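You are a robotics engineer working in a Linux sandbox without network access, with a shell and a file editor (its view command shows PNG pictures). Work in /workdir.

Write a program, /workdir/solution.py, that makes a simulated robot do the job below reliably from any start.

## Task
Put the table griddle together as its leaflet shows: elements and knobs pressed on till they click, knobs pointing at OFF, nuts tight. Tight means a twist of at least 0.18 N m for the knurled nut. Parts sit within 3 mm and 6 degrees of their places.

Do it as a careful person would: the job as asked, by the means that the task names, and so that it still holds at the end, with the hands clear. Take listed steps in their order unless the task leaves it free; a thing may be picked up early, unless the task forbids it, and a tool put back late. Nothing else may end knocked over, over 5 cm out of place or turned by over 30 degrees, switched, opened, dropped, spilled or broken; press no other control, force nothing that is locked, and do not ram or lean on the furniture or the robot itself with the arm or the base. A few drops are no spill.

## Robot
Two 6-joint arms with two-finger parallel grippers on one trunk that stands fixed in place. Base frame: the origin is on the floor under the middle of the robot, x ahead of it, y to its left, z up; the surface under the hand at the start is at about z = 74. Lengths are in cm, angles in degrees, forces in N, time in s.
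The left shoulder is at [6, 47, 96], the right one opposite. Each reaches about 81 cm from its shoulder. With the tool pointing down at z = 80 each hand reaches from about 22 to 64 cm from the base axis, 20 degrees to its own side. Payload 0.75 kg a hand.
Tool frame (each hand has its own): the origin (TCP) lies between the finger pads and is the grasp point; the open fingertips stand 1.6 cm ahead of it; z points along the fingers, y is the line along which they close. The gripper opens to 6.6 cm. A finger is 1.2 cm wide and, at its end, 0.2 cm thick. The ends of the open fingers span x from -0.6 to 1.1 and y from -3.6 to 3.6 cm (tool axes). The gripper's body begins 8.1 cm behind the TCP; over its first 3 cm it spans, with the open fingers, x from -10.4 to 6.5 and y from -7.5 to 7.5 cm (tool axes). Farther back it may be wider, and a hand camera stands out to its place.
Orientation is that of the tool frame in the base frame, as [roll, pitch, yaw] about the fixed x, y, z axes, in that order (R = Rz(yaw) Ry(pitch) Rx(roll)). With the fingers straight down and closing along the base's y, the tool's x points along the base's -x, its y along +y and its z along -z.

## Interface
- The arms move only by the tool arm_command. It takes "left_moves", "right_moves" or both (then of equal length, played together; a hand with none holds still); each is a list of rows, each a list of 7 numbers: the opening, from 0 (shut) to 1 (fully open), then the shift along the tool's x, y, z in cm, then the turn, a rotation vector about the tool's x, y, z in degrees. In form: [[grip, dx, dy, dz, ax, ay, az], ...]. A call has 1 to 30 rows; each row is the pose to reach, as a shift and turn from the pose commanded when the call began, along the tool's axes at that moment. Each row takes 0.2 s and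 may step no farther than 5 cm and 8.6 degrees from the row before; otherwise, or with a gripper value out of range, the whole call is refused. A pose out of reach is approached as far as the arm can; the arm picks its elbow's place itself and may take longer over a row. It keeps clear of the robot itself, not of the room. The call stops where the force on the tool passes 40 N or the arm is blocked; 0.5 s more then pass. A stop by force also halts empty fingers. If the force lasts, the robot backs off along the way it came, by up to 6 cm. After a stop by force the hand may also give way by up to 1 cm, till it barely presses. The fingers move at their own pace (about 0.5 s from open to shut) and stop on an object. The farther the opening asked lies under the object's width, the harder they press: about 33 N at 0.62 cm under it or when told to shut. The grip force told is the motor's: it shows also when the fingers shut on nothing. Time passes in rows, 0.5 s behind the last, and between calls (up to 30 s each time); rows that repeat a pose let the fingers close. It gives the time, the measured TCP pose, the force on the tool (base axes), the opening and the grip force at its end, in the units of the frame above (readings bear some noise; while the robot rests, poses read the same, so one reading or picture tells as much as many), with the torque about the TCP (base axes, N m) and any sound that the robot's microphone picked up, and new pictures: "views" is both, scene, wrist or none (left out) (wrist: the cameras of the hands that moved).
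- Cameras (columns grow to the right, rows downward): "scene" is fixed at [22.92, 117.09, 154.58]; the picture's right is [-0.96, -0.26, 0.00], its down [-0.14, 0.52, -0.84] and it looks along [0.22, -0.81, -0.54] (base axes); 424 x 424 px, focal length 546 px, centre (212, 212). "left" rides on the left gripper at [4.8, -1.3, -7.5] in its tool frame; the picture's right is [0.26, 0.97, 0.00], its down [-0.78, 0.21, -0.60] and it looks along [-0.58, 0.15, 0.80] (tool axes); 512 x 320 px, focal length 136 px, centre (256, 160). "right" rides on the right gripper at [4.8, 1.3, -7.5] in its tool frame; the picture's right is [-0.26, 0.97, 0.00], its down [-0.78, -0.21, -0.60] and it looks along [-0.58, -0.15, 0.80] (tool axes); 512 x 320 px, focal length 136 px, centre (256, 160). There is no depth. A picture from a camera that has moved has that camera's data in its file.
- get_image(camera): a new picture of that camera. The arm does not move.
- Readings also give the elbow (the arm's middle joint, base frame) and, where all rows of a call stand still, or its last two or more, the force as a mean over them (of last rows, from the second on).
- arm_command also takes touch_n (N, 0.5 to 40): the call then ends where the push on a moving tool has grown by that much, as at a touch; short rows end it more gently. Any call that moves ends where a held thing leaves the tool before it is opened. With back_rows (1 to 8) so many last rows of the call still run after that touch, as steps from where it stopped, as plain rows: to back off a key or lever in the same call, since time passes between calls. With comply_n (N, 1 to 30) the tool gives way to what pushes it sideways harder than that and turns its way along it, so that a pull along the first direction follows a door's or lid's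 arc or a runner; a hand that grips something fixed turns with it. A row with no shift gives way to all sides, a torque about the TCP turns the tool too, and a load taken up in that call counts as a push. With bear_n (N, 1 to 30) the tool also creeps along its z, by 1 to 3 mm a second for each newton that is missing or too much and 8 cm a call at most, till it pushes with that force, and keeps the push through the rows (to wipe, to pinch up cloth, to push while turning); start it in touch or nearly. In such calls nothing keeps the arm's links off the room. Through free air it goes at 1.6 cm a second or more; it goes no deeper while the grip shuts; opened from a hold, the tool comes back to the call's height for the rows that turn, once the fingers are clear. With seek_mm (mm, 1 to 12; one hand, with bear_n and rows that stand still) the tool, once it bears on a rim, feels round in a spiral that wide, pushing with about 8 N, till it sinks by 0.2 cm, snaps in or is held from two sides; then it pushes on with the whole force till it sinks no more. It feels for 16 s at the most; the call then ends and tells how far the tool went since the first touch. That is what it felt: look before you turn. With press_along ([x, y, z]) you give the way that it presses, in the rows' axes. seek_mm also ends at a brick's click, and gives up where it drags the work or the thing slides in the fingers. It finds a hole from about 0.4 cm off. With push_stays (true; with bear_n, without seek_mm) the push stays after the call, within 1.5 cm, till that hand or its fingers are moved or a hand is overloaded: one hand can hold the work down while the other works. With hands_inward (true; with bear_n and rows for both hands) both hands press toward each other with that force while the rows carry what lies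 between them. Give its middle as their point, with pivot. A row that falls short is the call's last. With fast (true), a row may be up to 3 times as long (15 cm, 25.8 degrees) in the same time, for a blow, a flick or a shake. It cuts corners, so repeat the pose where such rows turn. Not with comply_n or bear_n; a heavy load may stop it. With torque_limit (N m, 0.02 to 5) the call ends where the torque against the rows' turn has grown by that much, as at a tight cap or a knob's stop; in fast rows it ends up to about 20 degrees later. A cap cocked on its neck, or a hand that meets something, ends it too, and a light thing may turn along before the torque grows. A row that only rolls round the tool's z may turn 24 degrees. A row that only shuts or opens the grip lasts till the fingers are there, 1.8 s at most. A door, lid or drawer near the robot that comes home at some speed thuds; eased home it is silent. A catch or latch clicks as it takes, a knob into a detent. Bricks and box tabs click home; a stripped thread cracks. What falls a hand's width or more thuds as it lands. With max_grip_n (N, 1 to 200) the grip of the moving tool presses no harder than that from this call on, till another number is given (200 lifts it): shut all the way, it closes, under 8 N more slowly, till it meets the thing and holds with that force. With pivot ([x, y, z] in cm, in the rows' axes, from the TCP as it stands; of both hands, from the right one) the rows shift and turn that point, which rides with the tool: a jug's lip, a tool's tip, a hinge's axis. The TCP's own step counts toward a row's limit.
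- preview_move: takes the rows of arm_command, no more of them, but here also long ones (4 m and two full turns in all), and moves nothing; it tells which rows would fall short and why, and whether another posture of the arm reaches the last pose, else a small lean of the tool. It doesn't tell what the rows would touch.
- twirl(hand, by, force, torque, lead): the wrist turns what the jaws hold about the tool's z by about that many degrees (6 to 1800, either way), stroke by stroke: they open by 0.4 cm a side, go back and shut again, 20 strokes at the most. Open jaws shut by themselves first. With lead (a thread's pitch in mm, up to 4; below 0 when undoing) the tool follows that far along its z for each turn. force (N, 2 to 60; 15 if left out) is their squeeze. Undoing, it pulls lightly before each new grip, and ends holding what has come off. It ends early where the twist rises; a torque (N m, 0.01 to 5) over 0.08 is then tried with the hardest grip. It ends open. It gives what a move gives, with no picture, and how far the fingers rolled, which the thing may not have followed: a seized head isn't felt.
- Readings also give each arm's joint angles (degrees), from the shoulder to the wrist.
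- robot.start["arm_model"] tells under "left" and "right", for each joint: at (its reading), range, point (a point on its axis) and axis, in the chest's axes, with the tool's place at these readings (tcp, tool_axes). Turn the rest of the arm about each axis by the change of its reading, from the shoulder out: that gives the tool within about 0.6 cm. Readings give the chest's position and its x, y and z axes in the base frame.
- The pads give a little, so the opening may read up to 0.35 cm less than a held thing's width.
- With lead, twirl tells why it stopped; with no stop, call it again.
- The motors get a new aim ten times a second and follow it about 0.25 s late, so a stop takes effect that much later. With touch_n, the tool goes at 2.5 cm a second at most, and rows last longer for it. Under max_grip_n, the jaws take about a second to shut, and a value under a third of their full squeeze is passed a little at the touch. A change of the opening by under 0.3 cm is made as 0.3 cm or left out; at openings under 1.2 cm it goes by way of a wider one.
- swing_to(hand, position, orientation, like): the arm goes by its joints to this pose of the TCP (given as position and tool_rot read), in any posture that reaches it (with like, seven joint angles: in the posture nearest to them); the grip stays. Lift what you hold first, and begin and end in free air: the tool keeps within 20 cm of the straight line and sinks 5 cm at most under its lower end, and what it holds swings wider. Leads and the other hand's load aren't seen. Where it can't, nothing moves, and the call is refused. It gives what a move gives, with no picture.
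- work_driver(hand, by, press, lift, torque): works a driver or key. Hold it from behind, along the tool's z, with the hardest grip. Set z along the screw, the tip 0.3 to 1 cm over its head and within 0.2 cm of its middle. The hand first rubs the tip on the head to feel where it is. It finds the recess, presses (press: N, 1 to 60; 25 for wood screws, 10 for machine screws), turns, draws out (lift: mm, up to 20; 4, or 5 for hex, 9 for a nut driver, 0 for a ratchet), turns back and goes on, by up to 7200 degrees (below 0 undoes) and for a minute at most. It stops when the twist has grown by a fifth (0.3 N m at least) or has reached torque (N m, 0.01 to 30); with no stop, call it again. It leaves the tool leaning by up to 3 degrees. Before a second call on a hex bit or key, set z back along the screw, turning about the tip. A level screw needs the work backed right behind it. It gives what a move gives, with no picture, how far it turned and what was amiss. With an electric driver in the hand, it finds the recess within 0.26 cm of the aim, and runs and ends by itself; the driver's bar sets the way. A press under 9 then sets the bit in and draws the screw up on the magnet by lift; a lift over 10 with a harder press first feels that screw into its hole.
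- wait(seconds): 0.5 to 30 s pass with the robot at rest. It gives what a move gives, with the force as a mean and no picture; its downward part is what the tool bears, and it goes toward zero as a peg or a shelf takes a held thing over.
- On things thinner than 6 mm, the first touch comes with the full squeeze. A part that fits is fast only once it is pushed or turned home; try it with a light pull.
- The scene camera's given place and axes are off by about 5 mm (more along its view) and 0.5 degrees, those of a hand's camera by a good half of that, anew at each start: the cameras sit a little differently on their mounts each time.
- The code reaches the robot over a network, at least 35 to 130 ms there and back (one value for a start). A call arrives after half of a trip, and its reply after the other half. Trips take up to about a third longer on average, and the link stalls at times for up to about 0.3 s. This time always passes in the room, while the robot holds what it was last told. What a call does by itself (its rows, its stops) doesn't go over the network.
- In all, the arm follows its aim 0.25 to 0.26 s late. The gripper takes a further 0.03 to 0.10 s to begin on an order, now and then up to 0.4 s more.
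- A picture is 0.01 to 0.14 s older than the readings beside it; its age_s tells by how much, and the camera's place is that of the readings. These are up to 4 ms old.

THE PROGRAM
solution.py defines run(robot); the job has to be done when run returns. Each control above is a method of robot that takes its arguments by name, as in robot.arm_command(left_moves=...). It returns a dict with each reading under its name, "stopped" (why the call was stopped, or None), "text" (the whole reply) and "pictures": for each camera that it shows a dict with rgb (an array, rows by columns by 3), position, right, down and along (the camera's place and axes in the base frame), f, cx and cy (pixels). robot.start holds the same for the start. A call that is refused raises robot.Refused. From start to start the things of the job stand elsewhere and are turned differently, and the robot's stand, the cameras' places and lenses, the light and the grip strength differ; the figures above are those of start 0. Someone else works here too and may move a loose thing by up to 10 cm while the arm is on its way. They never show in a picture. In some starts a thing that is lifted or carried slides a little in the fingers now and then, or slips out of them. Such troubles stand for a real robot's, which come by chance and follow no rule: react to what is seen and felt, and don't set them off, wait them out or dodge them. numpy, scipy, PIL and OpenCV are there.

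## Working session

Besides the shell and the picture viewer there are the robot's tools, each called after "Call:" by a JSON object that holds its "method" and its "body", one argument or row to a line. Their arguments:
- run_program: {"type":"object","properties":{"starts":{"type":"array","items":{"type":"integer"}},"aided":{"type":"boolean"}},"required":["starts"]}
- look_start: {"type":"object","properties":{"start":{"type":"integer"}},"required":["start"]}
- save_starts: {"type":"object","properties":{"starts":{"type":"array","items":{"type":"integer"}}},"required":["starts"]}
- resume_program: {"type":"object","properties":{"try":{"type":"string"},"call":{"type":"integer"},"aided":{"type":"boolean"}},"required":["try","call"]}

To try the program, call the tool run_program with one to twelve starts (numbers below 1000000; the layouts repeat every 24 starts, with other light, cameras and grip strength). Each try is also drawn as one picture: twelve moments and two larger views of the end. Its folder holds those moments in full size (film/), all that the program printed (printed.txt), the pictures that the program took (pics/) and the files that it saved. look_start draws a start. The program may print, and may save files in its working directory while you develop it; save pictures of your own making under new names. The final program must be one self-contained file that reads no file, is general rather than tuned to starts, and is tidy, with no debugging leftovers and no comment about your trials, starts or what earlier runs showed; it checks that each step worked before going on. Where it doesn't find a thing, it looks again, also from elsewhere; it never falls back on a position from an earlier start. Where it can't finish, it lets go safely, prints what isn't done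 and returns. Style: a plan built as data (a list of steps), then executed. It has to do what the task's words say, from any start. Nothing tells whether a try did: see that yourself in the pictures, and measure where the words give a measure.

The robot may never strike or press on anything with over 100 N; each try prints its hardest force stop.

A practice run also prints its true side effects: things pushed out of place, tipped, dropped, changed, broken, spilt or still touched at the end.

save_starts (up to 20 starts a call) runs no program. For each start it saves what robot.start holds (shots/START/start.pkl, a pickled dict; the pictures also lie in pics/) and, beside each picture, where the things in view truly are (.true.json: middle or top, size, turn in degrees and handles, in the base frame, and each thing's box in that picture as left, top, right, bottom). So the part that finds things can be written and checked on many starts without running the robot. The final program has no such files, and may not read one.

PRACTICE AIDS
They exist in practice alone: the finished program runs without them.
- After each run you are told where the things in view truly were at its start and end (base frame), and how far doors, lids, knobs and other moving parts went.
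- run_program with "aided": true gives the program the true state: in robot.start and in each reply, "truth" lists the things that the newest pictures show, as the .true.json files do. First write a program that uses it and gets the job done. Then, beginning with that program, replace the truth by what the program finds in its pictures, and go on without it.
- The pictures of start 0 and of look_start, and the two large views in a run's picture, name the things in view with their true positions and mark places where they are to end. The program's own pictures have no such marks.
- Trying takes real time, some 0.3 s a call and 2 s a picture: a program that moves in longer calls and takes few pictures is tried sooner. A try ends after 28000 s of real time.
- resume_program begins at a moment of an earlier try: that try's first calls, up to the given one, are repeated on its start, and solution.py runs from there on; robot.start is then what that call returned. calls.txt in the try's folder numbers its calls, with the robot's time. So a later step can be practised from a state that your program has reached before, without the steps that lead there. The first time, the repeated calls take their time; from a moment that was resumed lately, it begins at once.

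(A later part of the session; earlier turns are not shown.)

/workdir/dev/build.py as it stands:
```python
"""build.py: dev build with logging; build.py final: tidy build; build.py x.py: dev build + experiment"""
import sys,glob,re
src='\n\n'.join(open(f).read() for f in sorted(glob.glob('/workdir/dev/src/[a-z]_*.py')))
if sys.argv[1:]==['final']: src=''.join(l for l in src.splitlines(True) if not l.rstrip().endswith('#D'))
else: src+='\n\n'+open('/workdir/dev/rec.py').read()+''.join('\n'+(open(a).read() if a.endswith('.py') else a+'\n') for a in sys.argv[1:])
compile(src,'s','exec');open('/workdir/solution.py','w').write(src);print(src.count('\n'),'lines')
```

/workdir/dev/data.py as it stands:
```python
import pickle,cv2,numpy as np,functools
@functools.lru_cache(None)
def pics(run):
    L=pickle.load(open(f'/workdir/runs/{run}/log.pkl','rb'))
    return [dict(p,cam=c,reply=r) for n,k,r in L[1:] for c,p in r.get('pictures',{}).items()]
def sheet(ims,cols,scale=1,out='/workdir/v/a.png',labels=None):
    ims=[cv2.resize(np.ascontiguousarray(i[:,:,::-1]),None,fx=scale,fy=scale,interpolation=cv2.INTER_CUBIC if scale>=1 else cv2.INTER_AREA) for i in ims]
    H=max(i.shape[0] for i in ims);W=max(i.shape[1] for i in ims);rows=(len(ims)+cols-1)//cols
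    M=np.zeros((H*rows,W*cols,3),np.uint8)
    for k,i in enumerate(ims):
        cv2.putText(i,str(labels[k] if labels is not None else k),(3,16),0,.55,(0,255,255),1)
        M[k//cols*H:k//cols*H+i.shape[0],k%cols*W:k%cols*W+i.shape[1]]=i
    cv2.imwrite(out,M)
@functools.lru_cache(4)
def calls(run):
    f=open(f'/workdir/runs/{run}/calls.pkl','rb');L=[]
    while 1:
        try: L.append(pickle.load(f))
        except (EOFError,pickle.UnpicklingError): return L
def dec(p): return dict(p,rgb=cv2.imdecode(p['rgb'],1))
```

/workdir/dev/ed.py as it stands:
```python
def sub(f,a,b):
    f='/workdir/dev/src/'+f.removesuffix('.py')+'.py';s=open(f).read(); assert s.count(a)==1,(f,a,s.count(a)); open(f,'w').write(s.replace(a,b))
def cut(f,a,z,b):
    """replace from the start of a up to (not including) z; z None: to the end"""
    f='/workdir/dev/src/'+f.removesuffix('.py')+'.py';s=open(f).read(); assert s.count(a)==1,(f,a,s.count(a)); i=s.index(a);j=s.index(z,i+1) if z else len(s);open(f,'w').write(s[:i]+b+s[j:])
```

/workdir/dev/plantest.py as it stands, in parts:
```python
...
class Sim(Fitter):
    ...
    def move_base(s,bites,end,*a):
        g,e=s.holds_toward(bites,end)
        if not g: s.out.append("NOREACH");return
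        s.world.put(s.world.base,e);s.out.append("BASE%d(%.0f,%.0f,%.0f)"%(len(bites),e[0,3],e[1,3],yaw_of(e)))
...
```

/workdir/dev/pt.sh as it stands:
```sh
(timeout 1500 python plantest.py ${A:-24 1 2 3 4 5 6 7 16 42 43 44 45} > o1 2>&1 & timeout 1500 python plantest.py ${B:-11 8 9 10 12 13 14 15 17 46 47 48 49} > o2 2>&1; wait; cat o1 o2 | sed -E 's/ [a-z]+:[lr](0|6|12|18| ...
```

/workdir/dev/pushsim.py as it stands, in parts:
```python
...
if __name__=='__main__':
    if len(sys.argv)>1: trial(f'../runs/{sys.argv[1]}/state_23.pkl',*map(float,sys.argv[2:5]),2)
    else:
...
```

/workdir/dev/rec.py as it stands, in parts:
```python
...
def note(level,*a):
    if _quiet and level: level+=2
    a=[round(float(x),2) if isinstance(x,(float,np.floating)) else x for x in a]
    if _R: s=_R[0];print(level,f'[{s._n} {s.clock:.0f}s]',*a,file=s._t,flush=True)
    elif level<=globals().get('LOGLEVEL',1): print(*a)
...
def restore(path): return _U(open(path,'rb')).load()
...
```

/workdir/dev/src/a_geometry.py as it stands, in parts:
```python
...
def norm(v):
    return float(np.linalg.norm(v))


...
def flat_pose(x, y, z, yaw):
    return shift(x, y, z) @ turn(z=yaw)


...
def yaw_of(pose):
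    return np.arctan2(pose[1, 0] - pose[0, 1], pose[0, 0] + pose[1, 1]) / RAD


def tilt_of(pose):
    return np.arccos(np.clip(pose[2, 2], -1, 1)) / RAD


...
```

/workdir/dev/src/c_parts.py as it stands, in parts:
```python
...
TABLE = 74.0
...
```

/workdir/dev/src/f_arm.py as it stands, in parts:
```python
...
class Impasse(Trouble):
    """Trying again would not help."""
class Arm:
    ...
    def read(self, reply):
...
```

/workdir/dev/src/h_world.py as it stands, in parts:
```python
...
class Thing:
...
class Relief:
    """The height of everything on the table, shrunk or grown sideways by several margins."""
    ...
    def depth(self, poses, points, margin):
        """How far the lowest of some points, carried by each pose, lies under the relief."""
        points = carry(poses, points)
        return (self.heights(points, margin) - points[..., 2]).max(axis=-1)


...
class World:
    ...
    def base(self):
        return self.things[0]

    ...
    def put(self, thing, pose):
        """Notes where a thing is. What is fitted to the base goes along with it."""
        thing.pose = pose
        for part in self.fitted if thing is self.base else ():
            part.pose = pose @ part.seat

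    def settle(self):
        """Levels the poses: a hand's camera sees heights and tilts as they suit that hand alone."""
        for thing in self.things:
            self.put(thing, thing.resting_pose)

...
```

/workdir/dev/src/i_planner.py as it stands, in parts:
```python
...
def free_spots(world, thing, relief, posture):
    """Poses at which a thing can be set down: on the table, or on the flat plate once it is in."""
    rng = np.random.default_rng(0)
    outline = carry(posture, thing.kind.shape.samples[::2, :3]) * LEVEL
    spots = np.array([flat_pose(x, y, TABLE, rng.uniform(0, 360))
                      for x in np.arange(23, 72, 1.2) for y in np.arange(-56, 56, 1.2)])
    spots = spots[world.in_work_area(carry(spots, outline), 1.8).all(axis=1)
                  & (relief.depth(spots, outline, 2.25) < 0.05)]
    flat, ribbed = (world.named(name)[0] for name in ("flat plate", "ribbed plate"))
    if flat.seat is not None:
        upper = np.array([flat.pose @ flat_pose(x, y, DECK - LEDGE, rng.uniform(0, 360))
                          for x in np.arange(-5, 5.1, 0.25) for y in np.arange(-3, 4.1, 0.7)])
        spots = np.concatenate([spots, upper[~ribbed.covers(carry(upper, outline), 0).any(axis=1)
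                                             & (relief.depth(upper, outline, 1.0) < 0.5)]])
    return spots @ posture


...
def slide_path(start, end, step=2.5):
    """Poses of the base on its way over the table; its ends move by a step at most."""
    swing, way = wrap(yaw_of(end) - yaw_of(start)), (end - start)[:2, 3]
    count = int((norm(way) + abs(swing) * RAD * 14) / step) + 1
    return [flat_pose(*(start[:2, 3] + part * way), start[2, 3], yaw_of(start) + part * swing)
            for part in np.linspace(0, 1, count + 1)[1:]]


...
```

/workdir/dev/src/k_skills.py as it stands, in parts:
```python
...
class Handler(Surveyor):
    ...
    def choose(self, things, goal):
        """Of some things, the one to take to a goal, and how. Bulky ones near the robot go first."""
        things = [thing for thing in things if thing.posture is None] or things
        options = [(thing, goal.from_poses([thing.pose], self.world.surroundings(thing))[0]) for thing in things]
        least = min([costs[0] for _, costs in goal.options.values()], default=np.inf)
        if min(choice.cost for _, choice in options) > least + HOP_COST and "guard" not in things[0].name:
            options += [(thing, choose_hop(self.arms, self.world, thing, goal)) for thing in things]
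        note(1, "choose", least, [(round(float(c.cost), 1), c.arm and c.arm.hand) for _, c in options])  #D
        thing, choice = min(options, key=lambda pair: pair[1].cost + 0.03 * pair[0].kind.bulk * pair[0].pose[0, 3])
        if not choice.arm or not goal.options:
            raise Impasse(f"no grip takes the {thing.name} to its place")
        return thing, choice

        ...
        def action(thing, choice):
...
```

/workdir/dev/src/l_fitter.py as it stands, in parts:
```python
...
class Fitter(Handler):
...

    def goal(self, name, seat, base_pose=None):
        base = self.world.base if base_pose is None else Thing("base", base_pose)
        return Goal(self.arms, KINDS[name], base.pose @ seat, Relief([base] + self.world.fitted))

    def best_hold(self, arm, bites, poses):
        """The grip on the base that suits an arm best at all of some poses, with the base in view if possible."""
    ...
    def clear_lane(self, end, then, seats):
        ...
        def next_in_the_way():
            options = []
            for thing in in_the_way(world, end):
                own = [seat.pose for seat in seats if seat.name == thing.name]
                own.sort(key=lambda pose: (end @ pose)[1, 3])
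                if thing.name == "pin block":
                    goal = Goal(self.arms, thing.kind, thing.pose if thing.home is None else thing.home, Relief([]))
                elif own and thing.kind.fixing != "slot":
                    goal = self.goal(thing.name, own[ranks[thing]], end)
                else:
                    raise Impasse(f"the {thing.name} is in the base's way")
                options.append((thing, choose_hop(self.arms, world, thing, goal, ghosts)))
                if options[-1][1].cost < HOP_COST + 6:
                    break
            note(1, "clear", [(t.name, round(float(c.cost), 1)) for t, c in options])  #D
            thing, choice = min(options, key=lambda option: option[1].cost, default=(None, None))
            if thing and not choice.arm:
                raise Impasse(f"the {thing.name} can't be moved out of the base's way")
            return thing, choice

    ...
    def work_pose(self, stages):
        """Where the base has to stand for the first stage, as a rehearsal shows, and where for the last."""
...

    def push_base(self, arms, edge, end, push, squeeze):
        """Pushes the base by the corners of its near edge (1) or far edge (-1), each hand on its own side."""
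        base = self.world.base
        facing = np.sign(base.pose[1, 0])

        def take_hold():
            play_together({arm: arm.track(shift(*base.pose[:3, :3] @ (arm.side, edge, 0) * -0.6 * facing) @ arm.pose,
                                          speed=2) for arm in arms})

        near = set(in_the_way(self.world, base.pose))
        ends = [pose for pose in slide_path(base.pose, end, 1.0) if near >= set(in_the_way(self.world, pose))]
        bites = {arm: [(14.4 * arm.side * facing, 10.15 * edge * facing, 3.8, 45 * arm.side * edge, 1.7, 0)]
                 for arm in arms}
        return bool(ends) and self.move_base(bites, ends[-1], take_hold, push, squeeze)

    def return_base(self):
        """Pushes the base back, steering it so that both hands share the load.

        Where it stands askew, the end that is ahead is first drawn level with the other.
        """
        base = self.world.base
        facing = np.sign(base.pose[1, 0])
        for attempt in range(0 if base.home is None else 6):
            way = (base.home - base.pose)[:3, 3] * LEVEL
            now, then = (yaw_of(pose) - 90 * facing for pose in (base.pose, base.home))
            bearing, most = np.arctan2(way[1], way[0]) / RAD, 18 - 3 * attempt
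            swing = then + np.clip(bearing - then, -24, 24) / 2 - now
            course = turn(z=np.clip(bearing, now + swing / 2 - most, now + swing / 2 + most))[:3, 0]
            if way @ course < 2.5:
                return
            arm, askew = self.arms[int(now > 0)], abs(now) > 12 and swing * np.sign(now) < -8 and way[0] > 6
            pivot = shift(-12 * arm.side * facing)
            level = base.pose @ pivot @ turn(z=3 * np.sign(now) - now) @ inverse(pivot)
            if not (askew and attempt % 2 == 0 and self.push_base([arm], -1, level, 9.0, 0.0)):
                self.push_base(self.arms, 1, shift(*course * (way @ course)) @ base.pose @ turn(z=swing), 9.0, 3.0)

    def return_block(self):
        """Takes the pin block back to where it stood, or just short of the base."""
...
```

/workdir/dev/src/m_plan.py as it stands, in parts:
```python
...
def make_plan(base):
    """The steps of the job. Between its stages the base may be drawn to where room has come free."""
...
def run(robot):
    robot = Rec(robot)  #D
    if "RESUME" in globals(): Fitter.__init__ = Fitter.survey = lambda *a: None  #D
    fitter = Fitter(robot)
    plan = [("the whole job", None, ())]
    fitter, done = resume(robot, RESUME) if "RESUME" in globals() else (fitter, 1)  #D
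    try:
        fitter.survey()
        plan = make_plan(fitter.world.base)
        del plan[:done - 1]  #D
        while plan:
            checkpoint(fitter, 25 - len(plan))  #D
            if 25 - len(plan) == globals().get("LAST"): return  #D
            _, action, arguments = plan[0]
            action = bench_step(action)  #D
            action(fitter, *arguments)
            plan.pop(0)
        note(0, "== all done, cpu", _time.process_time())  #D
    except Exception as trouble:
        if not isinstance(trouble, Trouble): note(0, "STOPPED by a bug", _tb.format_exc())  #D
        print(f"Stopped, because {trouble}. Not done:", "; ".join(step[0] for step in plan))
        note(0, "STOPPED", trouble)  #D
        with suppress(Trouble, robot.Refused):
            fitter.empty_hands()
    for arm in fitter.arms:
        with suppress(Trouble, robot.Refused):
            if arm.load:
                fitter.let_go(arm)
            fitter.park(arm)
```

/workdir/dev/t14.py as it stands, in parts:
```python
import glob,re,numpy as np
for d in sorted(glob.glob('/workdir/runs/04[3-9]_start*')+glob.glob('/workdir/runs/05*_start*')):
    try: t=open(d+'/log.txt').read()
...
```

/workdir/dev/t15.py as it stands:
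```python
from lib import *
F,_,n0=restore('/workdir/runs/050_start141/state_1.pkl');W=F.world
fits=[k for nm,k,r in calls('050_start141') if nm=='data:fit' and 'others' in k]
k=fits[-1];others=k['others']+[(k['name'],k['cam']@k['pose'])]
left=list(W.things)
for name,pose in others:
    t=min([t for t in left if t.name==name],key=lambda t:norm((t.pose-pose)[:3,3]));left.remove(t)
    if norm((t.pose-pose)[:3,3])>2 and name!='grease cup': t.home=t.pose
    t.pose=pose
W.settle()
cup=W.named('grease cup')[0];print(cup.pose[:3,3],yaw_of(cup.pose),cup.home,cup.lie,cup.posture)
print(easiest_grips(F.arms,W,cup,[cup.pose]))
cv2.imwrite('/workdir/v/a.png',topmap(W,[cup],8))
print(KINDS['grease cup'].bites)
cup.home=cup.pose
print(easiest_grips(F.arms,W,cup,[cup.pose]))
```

View /workdir/v/a.png

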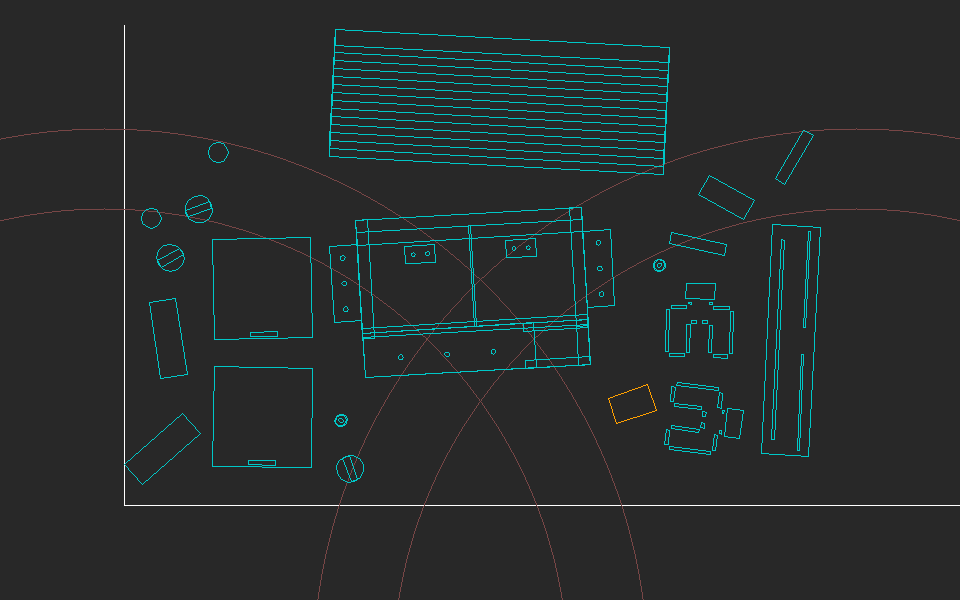

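```bash
cd /workdir/dev; cat >> t15.py <<'E'
cup.home=None
end=flat_pose(39,-4.5,TABLE,-85)
plan=make_plan(W.base);stages=plan[0][2][0]
ghosts=[Thing("base",p) for p in slide_path(W.base.pose,end)]
fut=Relief([o for o in W.things if o is not cup]+ghosts)
s=free_spots(W,cup,fut,np.eye(4));print(len(s),s[:,:2,3])
t0=time.time();e,th=F.work_pose(stages);print(e[:2,3],yaw_of(e),time.time()-t0)
E
python t15.py 2>&1 | cut -c1-200 | tail -50; cat plantest.py
```

```text
[ 39.44 -19.05  74.  ] -71.49852555448905 None 0 [[1. 0. 0. 0.]
 [0. 1. 0. 0.]
 [0. 0. 1. 0.]
 [0. 0. 0. 1.]]
[0.02]
[(0, 0, 1.75, 0, 3.4, 0.7), (0, 0, 1.75, 90, 5.2, 0)]
[0.02]
18 [[66.2 20.8]
 [66.2 22. ]
 [66.2 23.2]
 [66.2 24.4]
 [66.2 25.6]
 [66.2 26.8]
 [66.2 28. ]
 [67.4 23.2]
 [67.4 24.4]
 [67.4 25.6]
 [67.4 26.8]
 [67.4 28. ]
 [68.6 24.4]
 [68.6 25.6]
 [69.8 24.4]
 [69.8 25.6]
 [71.  24.4]
 [71.  25.6]]
work pose [37.8 -4.5] -90.0 25.01 24.41 22.81 41.45
REHEARSAL fails: the grease cup can't be moved out of the base's way
work pose [40.2 -4.5] -80.0 25.93 25.33 22.81 41.45
REHEARSAL fails: the grease cup can't be moved out of the base's way
work pose [41.4 -4.5] -70.0 28.01 27.41 22.81 41.45
REHEARSAL fails: the grease cup can't be moved out of the base's way
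work pose [43.8 -4.5] -60.0 30.41 29.81 22.81 41.45
REHEARSAL fails: the grease cup can't be moved out of the base's way
work pose [40.2 -4.5] -100.0 31.19 30.59 22.81 41.45
REHEARSAL fails: the grease cup can't be moved out of the base's way
work pose [42.6 -4.5] -90.0 31.49 30.89 22.81 41.45
REHEARSAL fails: the grease cup can't be moved out of the base's way
work pose [45.  -4.5] -80.0 32.03 31.43 22.81 41.45
REHEARSAL fails: the grease cup can't be moved out of the base's way
work pose [46.2 -4.5] -70.0 32.09 31.49 22.81 41.45
REHEARSAL fails: the grease cup can't be moved out of the base's way
Traceback (most recent call last):
  File "/workdir/dev/t15.py", line 23, in <module>
    t0=time.time();e,th=F.work_pose(stages);print(e[:2,3],yaw_of(e),time.time()-t0)
                        ~~~~~~~~~~~^^^^^^^^
  File "/workdir/dev/src/l_fitter.py", line 181, in work_pose
    raise Impasse("there is no place for the base at which the arms reach all of it")
lib.Impasse: there is no place for the base at which the arms reach all of it
from lib import *
import lib,sys
lib.LOGLEVEL=int(os.environ.get("L",0));view=None
class Sim(Fitter):
    def pick(s,thing,arm,grip):
        arm.load=thing;thing.home=thing.pose if thing.home is None else thing.home;arm.held=inverse(grip.square().pose);s.out.append(f"{thing.name.split()[0][:5]}:{arm.hand[0]}{180-tilt_of(grip.pose):.0f}"+("s" if grip.unskewed else ""))
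    def set_down(s,arm,pose): arm.load.pose=pose;arm.load=None;s.out[-1]+="->(%.0f,%.0f%s)"%(pose[0,3],pose[1,3],'^' if pose[2,3]>76 else '')
    def move_base(s,bites,end,*a):
        g,e=s.holds_toward(bites,end)
        if not g: s.out.append("NOREACH");return
        s.world.put(s.world.base,e);s.out.append("BASE%d(%.0f,%.0f,%.0f)"%(len(bites),e[0,3],e[1,3],yaw_of(e)))
    def review(s,p): pass
    def fit(s,name,seat):
        def finish(arm,twin): t=arm.load;t.seat=seat@twin;t.pose=s.world.base.pose@t.seat;arm.load=None
        s.bring([t for t in s.world.named(name) if t.seat is None],lambda:s.goal(name,seat),finish)
    def persist(s,action,things,tries=8):
        for _ in range(tries):
            if action(*things()): return
        raise Trouble('loops')
for st in sys.argv[1:]:
    w=restore(f'w/{st}.pkl');w=w[0] if isinstance(w,tuple) else w;w.__class__=Sim;w.out=[];t0=time.process_time();b=w.world.base.pose
    for a in w.arms: a.mishaps=[];a.friction=LAGS.copy()
    for t in w.world.things:
        if not hasattr(t,'posture'): t.posture=shift(z=.6*('guard' in t.name))
    for name,act,args in make_plan(w.world.base):
        try: getattr(w,act.__name__)(*args)
        except Trouble as e: w.out.append(f'!!{e}!!')
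    print(st,"(%.0f,%.0f,%.0f)"%(b[0,3],b[1,3],yaw_of(b)),'cpu %.0f'%(time.process_time()-t0),'picks',len(w.out)-2,' '.join(w.out),flush=True)
```

```bash
cd /workdir/dev; rm -rf src_bak8; cp -r src src_bak8; grep -n "class .*Trouble\|class .*Impasse\|class Trouble" -A3 src/*.py; grep -n "class World" -A12 src/h_world.py
cat > e.py <<'E'
from ed import *
sub('l_fitter','10.15 * edge * facing, 3.8,','10.15 * edge * facing, 3.2,')
sub('i_planner','relief.depth(spots, outline, 2.25)','relief.depth(spots, outline, world.spacing)')
sub('l_fitter','''raise Impasse(f"the {thing.name} can't be moved out''','''raise Crowded(f"the {thing.name} can't be moved out''')
sub('l_fitter','raise Impasse("there is no place for the base','raise Crowded("there is no place for the base')
sub('k_skills','raise Impasse(f"no grip takes the','raise Crowded(f"no grip takes the')
sub('l_fitter','''    def goal(self, name, seat, base_pose=None):''','''    def perform(self, action, arguments):
        """Does a step. Where the table is too full for it, things are set down closer together from then on."""
        try:
            action(self, *arguments)
        except Crowded as trouble:
            print("Trying again:", trouble)
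            note(0, "TROUBLE", trouble)  #D
            self.world.spacing = 1.2
            action(self, *arguments)

    def goal(self, name, seat, base_pose=None):''')
sub('m_plan','            action(fitter, *arguments)\n','            fitter.perform(action, arguments)\n')
E
python e.py
```

```text
src/f_arm.py:17:class Trouble(Exception):
src/f_arm.py-18-    """A step did not work out as planned."""
src/f_arm.py-19-
src/f_arm.py-20-
src/f_arm.py:21:class Missing(Trouble):
src/f_arm.py-22-    """A thing is not seen where it was."""
src/f_arm.py-23-
src/f_arm.py-24-    def __init__(self, thing):
--
src/f_arm.py:29:class Askew(Trouble):
src/f_arm.py-30-    """A thing sits askew on its seat, and it is known how."""
src/f_arm.py-31-
src/f_arm.py-32-
src/f_arm.py:33:class Occupied(Trouble):
src/f_arm.py-34-    """Something lies at a spot that seemed to be free."""
src/f_arm.py-35-
src/f_arm.py-36-    def __init__(self, point):
--
src/f_arm.py:41:class Impasse(Trouble):
src/f_arm.py-42-    """Trying again would not help."""
src/f_arm.py-43-
src/f_arm.py-44-
91:class World:
92-    def __init__(self):
93-        self.things = []
94-        self.corner = None
95-        self.phantoms = []  # things that seemed to be there, until the fingers closed on nothing
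96-
97-    def named(self, name):
98-        return [thing for thing in self.things if thing.name == name]
99-
100-    def loose(self, name):
101-        return [thing for thing in self.named(name) if thing.seat is None]
102-
103-    @property
```

```bash
cd /workdir/dev; cat > e.py <<'E'
from ed import *
sub('f_arm','''    """Trying again would not help."""
''','''    """Trying again would not help."""


class Crowded(Impasse):
    """There is no room for what has to be moved."""
''')
sub('h_world','''class World:
    def __init__(self):''','''class World:
    spacing = 2.25  # the gap that is left around a thing that is set down

    def __init__(self):''')
E
python e.py
cat > t16.py <<'E'
import sys;args=sys.argv[1:];sys.argv=sys.argv[:1]
exec(open('plantest.py').read())
w,_,n0=restore('/workdir/runs/050_start141/state_1.pkl');W=w.world
fits=[k for nm,k,r in calls('050_start141') if nm=='data:fit' and 'others' in k]
k=fits[-1];others=k['others']+[(k['name'],k['cam']@k['pose'])]
left=list(W.things)
for name,pose in others:
    t=min([t for t in left if t.name==name],key=lambda t:norm((t.pose-pose)[:3,3]));left.remove(t)
    if norm((t.pose-pose)[:3,3])>2 and name!='grease cup': t.home=t.pose
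    t.pose=pose
W.settle();w.__class__=Sim;w.out=[];t0=time.process_time()
for name,act,a in make_plan(W.base):
    try: w.perform(getattr(Sim,act.__name__),a)
    except Trouble as e: w.out.append(f'!!{e}!!')
print(time.process_time()-t0,' '.join(w.out))
E
(python t16.py > o3 2>&1 &  python plantest.py 1 3 11 > o1 2>&1; wait); cut -c1-900 o3; cat o1 | sed -E 's/.*knob[^ ]* (BASE|NOREACH|!!)/\1/'
```

```text
REHEARSAL fails: the grease cup can't be moved out of the base's way
REHEARSAL fails: the grease cup can't be moved out of the base's way
REHEARSAL fails: the grease cup can't be moved out of the base's way
REHEARSAL fails: the grease cup can't be moved out of the base's way
REHEARSAL fails: the grease cup can't be moved out of the base's way
REHEARSAL fails: the grease cup can't be moved out of the base's way
REHEARSAL fails: the grease cup can't be moved out of the base's way
REHEARSAL fails: the grease cup can't be moved out of the base's way
Trying again: there is no place for the base at which the arms reach all of it
TROUBLE there is no place for the base at which the arms reach all of it
14.20406758 greas:r24->(64,-21) BASE2(38,-4,-90) ceram:r12 ceram:r24 heati:r0 heati:r18 ribbe:l0 flat:l24 lock:l12 lock:r6 side:l6 side:l18->(38,-7^) side:r0 knurl:l0 knurl:l30->(39,-7^) knurl:r0 short:r36 short:r0 long:r6 greas:r24 knob:l6 knob:l0 knob:l12 BASE2(53,1,-79) pin:r18->(35,-7)
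BASE1(33,-6,93) BASE2(49,0,79) BASE2(53,1,98) pin:r12->(30,-7)
BASE1(34,-11,93) NOREACH NOREACH NOREACH NOREACH NOREACH NOREACH !!the pin block's place is not free!!
BASE2(61,1,-76) pin:l12->(36,-1)
```

```bash
cd /workdir/dev; cat > t17.py <<'E'
import sys;args=sys.argv[1:];sys.argv=sys.argv[:1]
exec(open('plantest.py').read())
import inspect,textwrap
src=open('src/l_fitter.py').read();a=src.index('    def push_base');b=src.index('    def return_base')
for d in sorted(glob.glob('/workdir/runs/04[3-9]_start*')+glob.glob('/workdir/runs/05*_start*')):
    if not os.path.exists(d+'/state_23.pkl'): continue
    st=int(d.split('start')[1])
    if args and st%24 not in (1,3,14): continue
    res=[]
    for z in (3.8,3.5,3.2):
        exec(textwrap.dedent(src[a:b]).replace('3.2,',f'{z},'),lib.__dict__);Sim.push_base=lib.push_base
        w=restore(d+'/state_23.pkl')[0];w.__class__=Sim;w.out=[]
        try: w.return_base();w.return_block()
        except Trouble as e: w.out.append('!!')
        res.append(' '.join(o for o in w.out if not o.startswith('pin')))
    print(st,st%24,res[0],*(['same']if len(set(res))==1 else ['\n      '+r for r in res[1:]]),flush=True)
E
time python t17.py
```

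```text
101 5 BASE2(50,-10,-93) same
102 6 BASE1(34,-6,-87) BASE2(46,-4,-114) BASE2(52,-3,-84) same
105 9 BASE1(34,-5,-87) BASE2(50,-1,-100) BASE2(53,-1,-85) same
106 10 BASE2(53,6,-80) same
108 12 BASE2(51,-0,-85) same
110 14 NOREACH BASE2(55,4,99) same
111 15 BASE2(56,-5,-84) same
113 17 BASE2(53,3,-75) same
115 19 BASE2(58,4,-80) same
116 20 BASE2(56,-6,-92) same
117 21 BASE2(53,1,-78) same
118 22 BASE1(34,-8,-87) BASE2(49,-0,-96) BASE2(52,0,-89) same
119 23 BASE2(54,-2,-88) same
120 0 BASE2(56,-2,-82) same
121 1 BASE1(32,-6,93) NOREACH NOREACH NOREACH NOREACH NOREACH NOREACH !! same
122 2 BASE2(52,-0,-81) same
123 3 BASE1(34,-10,93) BASE2(41,-11,76) BASE2(55,-11,89) 
      BASE1(34,-10,93) NOREACH NOREACH NOREACH NOREACH NOREACH NOREACH !! 
      BASE1(34,-10,93) NOREACH NOREACH NOREACH NOREACH NOREACH NOREACH !!
124 4 BASE2(55,3,-80) same
125 5 BASE2(50,-10,-93) same
126 6 BASE1(34,-6,-87) BASE2(46,-3,-113) BASE2(52,-3,-84) same
127 7 BASE2(55,3,-79) same
128 8 BASE2(57,-6,-91) same
129 9 BASE1(35,-5,-87) BASE2(50,-1,-99) BASE2(53,-1,-85) same
130 10 BASE2(53,6,-80) same
131 11 BASE2(60,0,-77) same
132 12 BASE1(34,-3,-87) BASE2(49,-0,-97) same
133 13 BASE1(34,-5,-87) BASE2(52,-0,-95) BASE2(54,0,-86) same
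134 14 NOREACH BASE2(55,4,98) same
136 16 BASE2(55,-5,-87) same
137 17 BASE2(53,3,-74) same
138 18 BASE2(57,-1,-79) same
139 19 BASE2(58,4,-80) same
140 20 BASE2(56,-6,-92) same
142 22 BASE1(34,-7,-87) BASE2(49,-0,-95) same
143 23 BASE2(54,-2,-88) same
144 0 BASE2(56,-2,-82) same
145 1 BASE1(34,-4,93) BASE2(49,0,76) BASE2(53,1,98) same
146 2 BASE2(52,-0,-76) same
147 3 BASE1(34,-10,93) BASE2(41,-11,77) BASE2(55,-11,89) 
      BASE1(34,-10,93) BASE2(37,-11,86) BASE2(55,-11,89) 
      BASE1(34,-10,93) BASE2(37,-11,86) BASE2(55,-11,89)
148 4 BASE2(54,0,-81) same
real	0m19.365s
user	0m19.001s
sys	0m0.336s
```

```bash
cd /workdir/dev; for s in 49 51 73 75 97 99 121 123 145 147; do for d in /workdir/runs/0*_start$s; do echo $d $(grep "work pose" $d/log.txt | grep "^1" | tail -1 | cut -d' ' -f6-9) $(sed -n '/== step 23/,$p' $d/log.txt | grep "base moved" | cut -d' ' -f6-); done; done
cat > t18.py <<'E'
from lib import *
w=restore('/workdir/runs/046_start121/state_23.pkl')[0];W=w.world
print(W.base.pose[:2,3],yaw_of(W.base.pose))
for yaw in (87,93,99):
  print('yaw',yaw)
  for x in (32,33,34,35,36):
    row=[]
    for y in (-12,-11,-10,-9,-8,-7,-6,-5,-4):
        W.put(W.base,flat_pose(x,y,TABLE,yaw));s=''
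        arm=w.arms[0]
        for z in (3.2,3.8,4.3,9):
            g=w.best_hold(arm,[(14.4*arm.side,10.15,z,45*arm.side,1.7,0)],[W.base.pose])
            s+='%d'%(round(180-tilt_of(g.pose))//6) if g else '.'
        row.append(s)
    print(x,*row)
E
python t18.py; grep -n "def trunk_gap" -B12 -A22 src/e_kinematics.py
```

```text
/workdir/runs/029_start49 [37.88 -5.67] 119.78 15.05
/workdir/runs/030_start49 [37.99 -4.1 ] 120.22 [38.71 -2.94 73.95] 113.88 [40.59 -2.23 73.87] 114.45 [41.34 -1.38 73.78] 109.74 [52.83 1.06 73.9 ] 93.31
/workdir/runs/029_start51 [39.38 -8.53] 119.21 16.35
/workdir/runs/035_start73 [38.05 -4.23] 120.41 13.82 [33.46 -8.24 74.13] 96.48 [49.29 -0.09 73.92] 108.14 [52.82 1.16 74.03] 101.63
/workdir/runs/034_start75 [39.31 -8.72] 119.75 15.83 [ 34.84 -12.15 74.01] 96.66 [ 34.83 -12.2 73.98] 96.63 [ 34.74 -12.24 73.99] 96.58 [ 34.83 -12.23 73.98] 96.66 [ 39.8 -12.04 74.19] 97.64 [ 54.16 -10.79 74.07] 91.14
/workdir/runs/040_start97 [38.02 -4.19] 120.04 15.05 [33.43 -7.5 73.97] 96.71 [36.11 -7.57 74.08] 97.41 [53.81 -0.21 74.09] 102.59
/workdir/runs/041_start97 [38.19 -4.15] 119.52 13.93
/workdir/runs/040_start99 [39.19 -8.52] 119.97 15.73 [ 34.52 -12.63 74.02] 96.09 [ 37.5 -12.35 73.95] 98.55 [ 54.6 -11.3 74.13] 89.9
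/workdir/runs/042_start99 [39. -9.] 120.0 25.25
/workdir/runs/046_start121 [37.93 -4.29] 120.16 14.95 [33.52 -8.37 74.1 ] 96.01 [39.6 -5.61 73.93] 99.27 [53.44 0.35 73.99] 103.9
/workdir/runs/046_start123 [39.27 -8.63] 119.6 15.79 [ 34.69 -12.36 73.94] 96.43 [ 44.19 -11.97 74.07] 97.11 [ 54.13 -10.95 73.99] 92.97
/workdir/runs/050_start145 [38.1 -2.72] 115.18 [34.54 -6.09 74.11] 95.71 [51.87 1.18 74.08] 103.66
/workdir/runs/050_start147 [39.33 -8.61] 119.61 15.81 [ 34.72 -12.31 74.02] 96.9 [ 44.78 -12.1 74.24] 95.22 [ 53.96 -10.96 74.16] 94.32
[37.72 -4.46] 119.99386196469533
yaw 87
32 4441 4441 4441 4441 4441 4441 4441 4441 4441
33 3330 3330 3330 3330 3330 3330 3330 3330 3330
34 2110 2110 2110 2110 2110 2110 2110 1110 1110
35 1000 0000 0000 0000 0000 0000 0000 0000 0000
36 0000 0000 0000 0000 0000 0000 0000 0000 0000
yaw 93
32 ...3 ...3 ...3 ...3 ...3 ...3 ...3 ...3 ...3
33 4441 4441 4441 4441 4441 4441 4441 4441 4441
34 3330 3330 3330 3330 3330 3330 3330 3330 3330
35 2210 2210 2210 2210 2210 2210 2210 2210 2210
36 1100 1100 1100 1100 1100 1100 1100 1100 1100
yaw 99
32 .... .... .... .... .... .... .... .... ....
33 ...3 ...3 ...3 ...3 ...3 ...3 ...3 ...3 ...3
34 4441 4441 4441 4441 4441 4441 4441 4441 4441
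35 3330 3330 3330 3330 3330 3330 3330 3330 3330
36 2210 2210 2210 2210 2210 2210 2210 2210 2210
52-    x, y = np.cos(waist) * x + np.sin(waist) * y, np.cos(waist) * y - np.sin(waist) * x
53-    cos, sin = np.cos(shoulder + elbow), np.sin(shoulder + elbow)
54-    x, z = cos * x - sin * z, cos * z + sin * x
55-    return np.stack([waist, shoulder, elbow, np.arctan2(y[2], x[2]),
56-                     np.arccos(np.clip(z[2], -1, 1)), np.arctan2(z[1], -z[0])], axis=-1) / RAD
57-
58-
59-def joint_margin(joints):
60-    """How many degrees the joints stay inside their working ranges."""
61-    return np.minimum(joints - JOINT_LOW, JOINT_HIGH - joints).min(axis=-1)
62-
63-
64:def trunk_gap(hand, joints):
65-    """How far the hand stays from the beam that carries the arms."""
66-    balls = carry(tool_pose(hand, joints), HAND_BALLS[:, :3])
67-    outside = np.maximum(balls[..., ::2] - TRUNK_EDGE, 0)
68-    return (np.linalg.norm(outside, axis=-1) - HAND_BALLS[:, 3]).min(axis=-1)
69-
70-
71-@dataclass
72-class Calibration:
73-    """What an arm's joint readings are off by, and where its camera sits on the tool."""
74-    hand: str
75-    mount: np.ndarray
76-    offsets: np.ndarray = field(default_factory=lambda: np.zeros(6))
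77-
78-    def camera(self, joints):
79-        return tool_pose(self.hand, joints + self.offsets) @ self.mount
80-
81-
82-def calibrate(calibrations, sightings, landmarks):
83-    """Fits joint offsets and the poses of landmarks on the table to what the cameras saw.
84-
85-    A sighting is (hand, joint readings, landmark number, fit). Returns each one's misfit.
86-    """
```

```bash
cd /workdir/dev; cat > t18.py <<'E'
from lib import *
w=restore('/workdir/runs/046_start121/state_23.pkl')[0];W=w.world
for arm,y in ((w.arms[0],-8),(w.arms[1],-12.4)):
  for a in (45,35,55):
    for z in (3.2,3.8,4.3):
        s=''
        for x in np.arange(32,36,.1):
            W.put(W.base,flat_pose(x,y,TABLE,96.5))
            g=w.best_hold(arm,[(14.4*arm.side,10.15,z,a*arm.side,1.7,0)],[W.base.pose])
            s+='%d'%(round(180-tilt_of(g.pose))//6) if g else '.'
        print(arm.hand,a,z,s)
E
python t18.py
```

```text
left 45 3.2 ..............44433333333333333222222221
left 45 3.8 ............4444444444443333332222222111
left 45 4.3 .........5544444444444433333322222221111
left 35 3.2 ......................444333333333333322
left 35 3.8 .....................4444444444333332222
left 35 4.3 ..................5544444444443333322222
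left 55 3.2 ......4444333333333333332222222211111111
left 55 3.8 ....444444444444333333322222222111111111
left 55 4.3 ...4444444444443333333222222221111111111
right 45 3.2 3333222222111111111111111111111111111111
right 45 3.8 3332222221111111111111111111111111111111
right 45 4.3 3222222111111111111111111111111111111111
right 35 3.2 3333333333222211111111111111111111111111
right 35 3.8 4444333322222111111111111111111111111111
right 35 4.3 4433332222211111111111111111111111111111
right 55 3.2 2222211111111111111111111111111111111111
right 55 3.8 2221111111111111111111111111111111111111
right 55 4.3 2211111111111111111111111111111111111111
```

```bash
cd /workdir/dev; cat > e.py <<'E'
from ed import *
sub('l_fitter','''        bites = {arm: [(14.4 * arm.side * facing, 10.15 * edge * facing, 3.2, 45 * arm.side * edge, 1.7, 0)]
                 for arm in arms}
        return bool(ends) and self.move_base(bites, ends[-1], take_hold, push, squeeze)
''','''        for x, y, yaw in ((14.4, 10.15, 45), (14.05, 10.5, 55)) if ends else ():
            bites = {arm: [(x * arm.side * facing, y * edge * facing, 3.2, yaw * arm.side * edge, 1.7, 0)]
                     for arm in arms}
            if self.move_base(bites, ends[-1], take_hold, push, squeeze):
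                return True
        return False
''')
E
python e.py; sed -i 's/for z in (3.8,3.5,3.2)/for z in (3.8,3.2)/' t17.py; python t17.py 1
cat > t19.py <<'E'
import sys;args=sys.argv[1:];sys.argv=sys.argv[:1]
exec(open('plantest.py').read())
lib.LOGLEVEL=0
for d,ps in (('046_start121',[(33.46,-8.24,96.5),(33.43,-7.5,96.7),(33.52,-8.37,96),(33,-8,96.5)]),('046_start123',[(34.84,-12.15,96.7),(34.52,-12.63,96.1),(34.69,-12.36,96.4),(34.72,-12.3,96.9),(34,-12.5,96),(33.5,-10,93)])):
    for p in ps:
        w=restore(f'/workdir/runs/{d}/state_23.pkl')[0];w.__class__=Sim;w.out=[]
        w.world.put(w.world.base,flat_pose(p[0],p[1],TABLE,p[2]))
        try: w.return_base();w.return_block()
        except Trouble as e: w.out.append('!!')
        print(p,*w.out)
E
python t19.py
```

```text
110 14 NOREACH NOREACH BASE2(55,4,99) BASE2(55,4,99) same
121 1 BASE1(32,-6,93) BASE1(32,-6,93) NOREACH BASE2(48,-0,74) BASE2(54,1,99) BASE2(54,1,99) 
      BASE1(32,-6,93) BASE1(32,-6,93) NOREACH BASE2(43,-2,80) BASE2(54,1,100) BASE2(54,1,100)
123 3 BASE1(34,-10,93) BASE1(34,-10,93) BASE2(41,-11,76) BASE2(49,-12,59) BASE2(55,-12,93) BASE2(55,-12,93) 
      BASE1(34,-10,93) BASE1(34,-10,93) NOREACH BASE2(44,-11,71) BASE2(55,-11,90) BASE2(55,-11,90)
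134 14 NOREACH BASE1(39,1,93) BASE2(51,3,82) BASE2(51,3,82) BASE2(55,4,98) BASE2(55,4,98) 
      NOREACH NOREACH BASE2(55,4,98) BASE2(55,4,98)
145 1 BASE1(34,-4,93) BASE1(34,-4,93) BASE2(49,0,76) BASE2(49,0,76) BASE2(53,1,98) BASE2(53,1,98) same
147 3 BASE1(34,-10,93) BASE1(34,-10,93) BASE2(41,-11,77) BASE2(50,-12,59) BASE2(55,-12,93) BASE2(55,-12,93) 
      BASE1(34,-10,93) BASE1(34,-10,93) BASE2(37,-11,86) BASE2(50,-12,59) BASE2(55,-12,93) BASE2(55,-12,93)
(33.46, -8.24, 96.5) BASE2(53,1,104) BASE2(53,1,104) pin:l12->(30,-7)
(33.43, -7.5, 96.7) BASE2(53,1,103) BASE2(53,1,103) pin:l12->(30,-7)
(33.52, -8.37, 96) BASE2(53,1,104) BASE2(53,1,104) pin:l12->(30,-7)
(33, -8, 96.5) NOREACH BASE2(53,1,103) pin:l12->(30,-7)
(34.84, -12.15, 96.7) BASE2(45,-12,94) BASE2(55,-11,91) pin:r6->(31,-17)
(34.52, -12.63, 96.1) BASE2(41,-12,95) BASE2(55,-11,92) pin:r6->(31,-17)
(34.69, -12.36, 96.4) BASE2(45,-12,94) BASE2(55,-11,92) pin:r6->(31,-17)
(34.72, -12.3, 96.9) BASE2(42,-12,95) BASE2(55,-11,91) pin:r6->(31,-17)
(34, -12.5, 96) NOREACH BASE2(42,-12,94) BASE2(55,-11,92) BASE2(55,-11,92) pin:r6->(31,-17)
(33.5, -10, 93) NOREACH BASE2(44,-11,91) BASE2(55,-11,88) BASE2(55,-11,88) pin:r6->(31,-17)
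```

```bash
cd /workdir/dev; cat > e.py <<'E'
from ed import *
sub('l_fitter','((14.4, 10.15, 45), (14.05, 10.5, 55)) if ends','((14.4, 10.15, 45), (14.05, 10.5, 55))[:len(arms)] if ends')
E
python e.py; sed -i 's/yaw_of(e)))$/yaw_of(e)));return True/' plantest.py; python t19.py | head -5; python t17.py 1; A="4" B="11" sh pt.sh; python build.py final; python lint.py; wc /workdir/solution.py; grep -n "#D\|note(\|keep(" /workdir/solution.py | head; tail -32 /workdir/solution.py
```

```text
(33.46, -8.24, 96.5) BASE2(53,1,104) pin:l12->(30,-7)
(33.43, -7.5, 96.7) BASE2(53,1,103) pin:l12->(30,-7)
(33.52, -8.37, 96) BASE2(53,1,104) pin:l12->(30,-7)
(33, -8, 96.5) NOREACH BASE2(53,1,103) pin:l12->(30,-7)
(34.84, -12.15, 96.7) BASE2(45,-12,94) BASE2(55,-11,91) pin:r6->(31,-17)
110 14 NOREACH BASE2(55,4,99) same
121 1 BASE1(32,-6,93) NOREACH BASE2(53,1,101) same
123 3 BASE1(34,-10,93) BASE2(44,-11,91) BASE2(55,-11,89) 
      BASE1(34,-10,93) NOREACH BASE2(47,-11,90) BASE2(55,-11,89)
134 14 NOREACH BASE2(55,4,98) same
145 1 BASE1(34,-4,93) BASE2(53,1,99) same
147 3 BASE1(34,-10,93) BASE2(44,-11,91) BASE2(55,-11,89) same
 1 4 (52,10,-92) cpu 24 picks 31 BASE2(39,3,-65) heati:r36 BASE2(34,-6,-90) knurl:l30->(37,-8^) BASE2(55,3,-80) 
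 1 11 (58,6,-88) cpu 27 picks 33 BASE2(44,4,-110) BASE2(39,-9,-90) flat:l36 side:l36s->(41,-15^) knurl:l30->(46,15) knurl:l36->(39,-10^) greas:r30s->(40,-16^) BASE2(61,1,-76) 
2988 lines
long []
unused globals ['run']
unused local review {'point'}
stored only set()
['print("Trying again:", trouble)', 'print("Trying again:", trouble)', 'print("Trying again:", trouble)', 'print(f"Stopped, because {trouble}. Not done:", "; ".join(step[0] for step in plan))']
  2988  18032 151117 /workdir/solution.py
        + [Seat("side handle", shift(side * STUD, MIDDLE, BRACKET)) for side in sides]
        + [Seat("knurled nut", shift(side * STUD, MIDDLE, DECK)) for side in sides]
        + [Seat("short guard", flat_pose(side * 13.355, MIDDLE, GROOVE, 90)) for side in sides]
        + [Seat("long guard", shift(0, 9.105, GROOVE)), Seat("grease cup", shift(9.99, -7.045, WELL))]
        + [Seat("knob", shift(x, y, 5.95)) for x, y in SPINDLES]]
    plan = []
    for k, seats in enumerate(stages):
        plan.append(("draw the base within reach", Fitter.draw_base, (stages[k:],)))
        plan += [(f"fit a {seat.name}", Fitter.fit, (seat.name, seat.pose)) for seat in seats]
    return plan + [("push the base back", Fitter.return_base, ()),
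                   ("put the pin block back", Fitter.return_block, ())]


def run(robot):
    fitter = Fitter(robot)
    plan = [("the whole job", None, ())]
    try:
        fitter.survey()
        plan = make_plan(fitter.world.base)
        while plan:
            _, action, arguments = plan[0]
            fitter.perform(action, arguments)
            plan.pop(0)
    except Exception as trouble:
        print(f"Stopped, because {trouble}. Not done:", "; ".join(step[0] for step in plan))
        with suppress(Trouble, robot.Refused):
            fitter.empty_hands()
    for arm in fitter.arms:
        with suppress(Trouble, robot.Refused):
            if arm.load:
                fitter.let_go(arm)
            fitter.park(arm)
```

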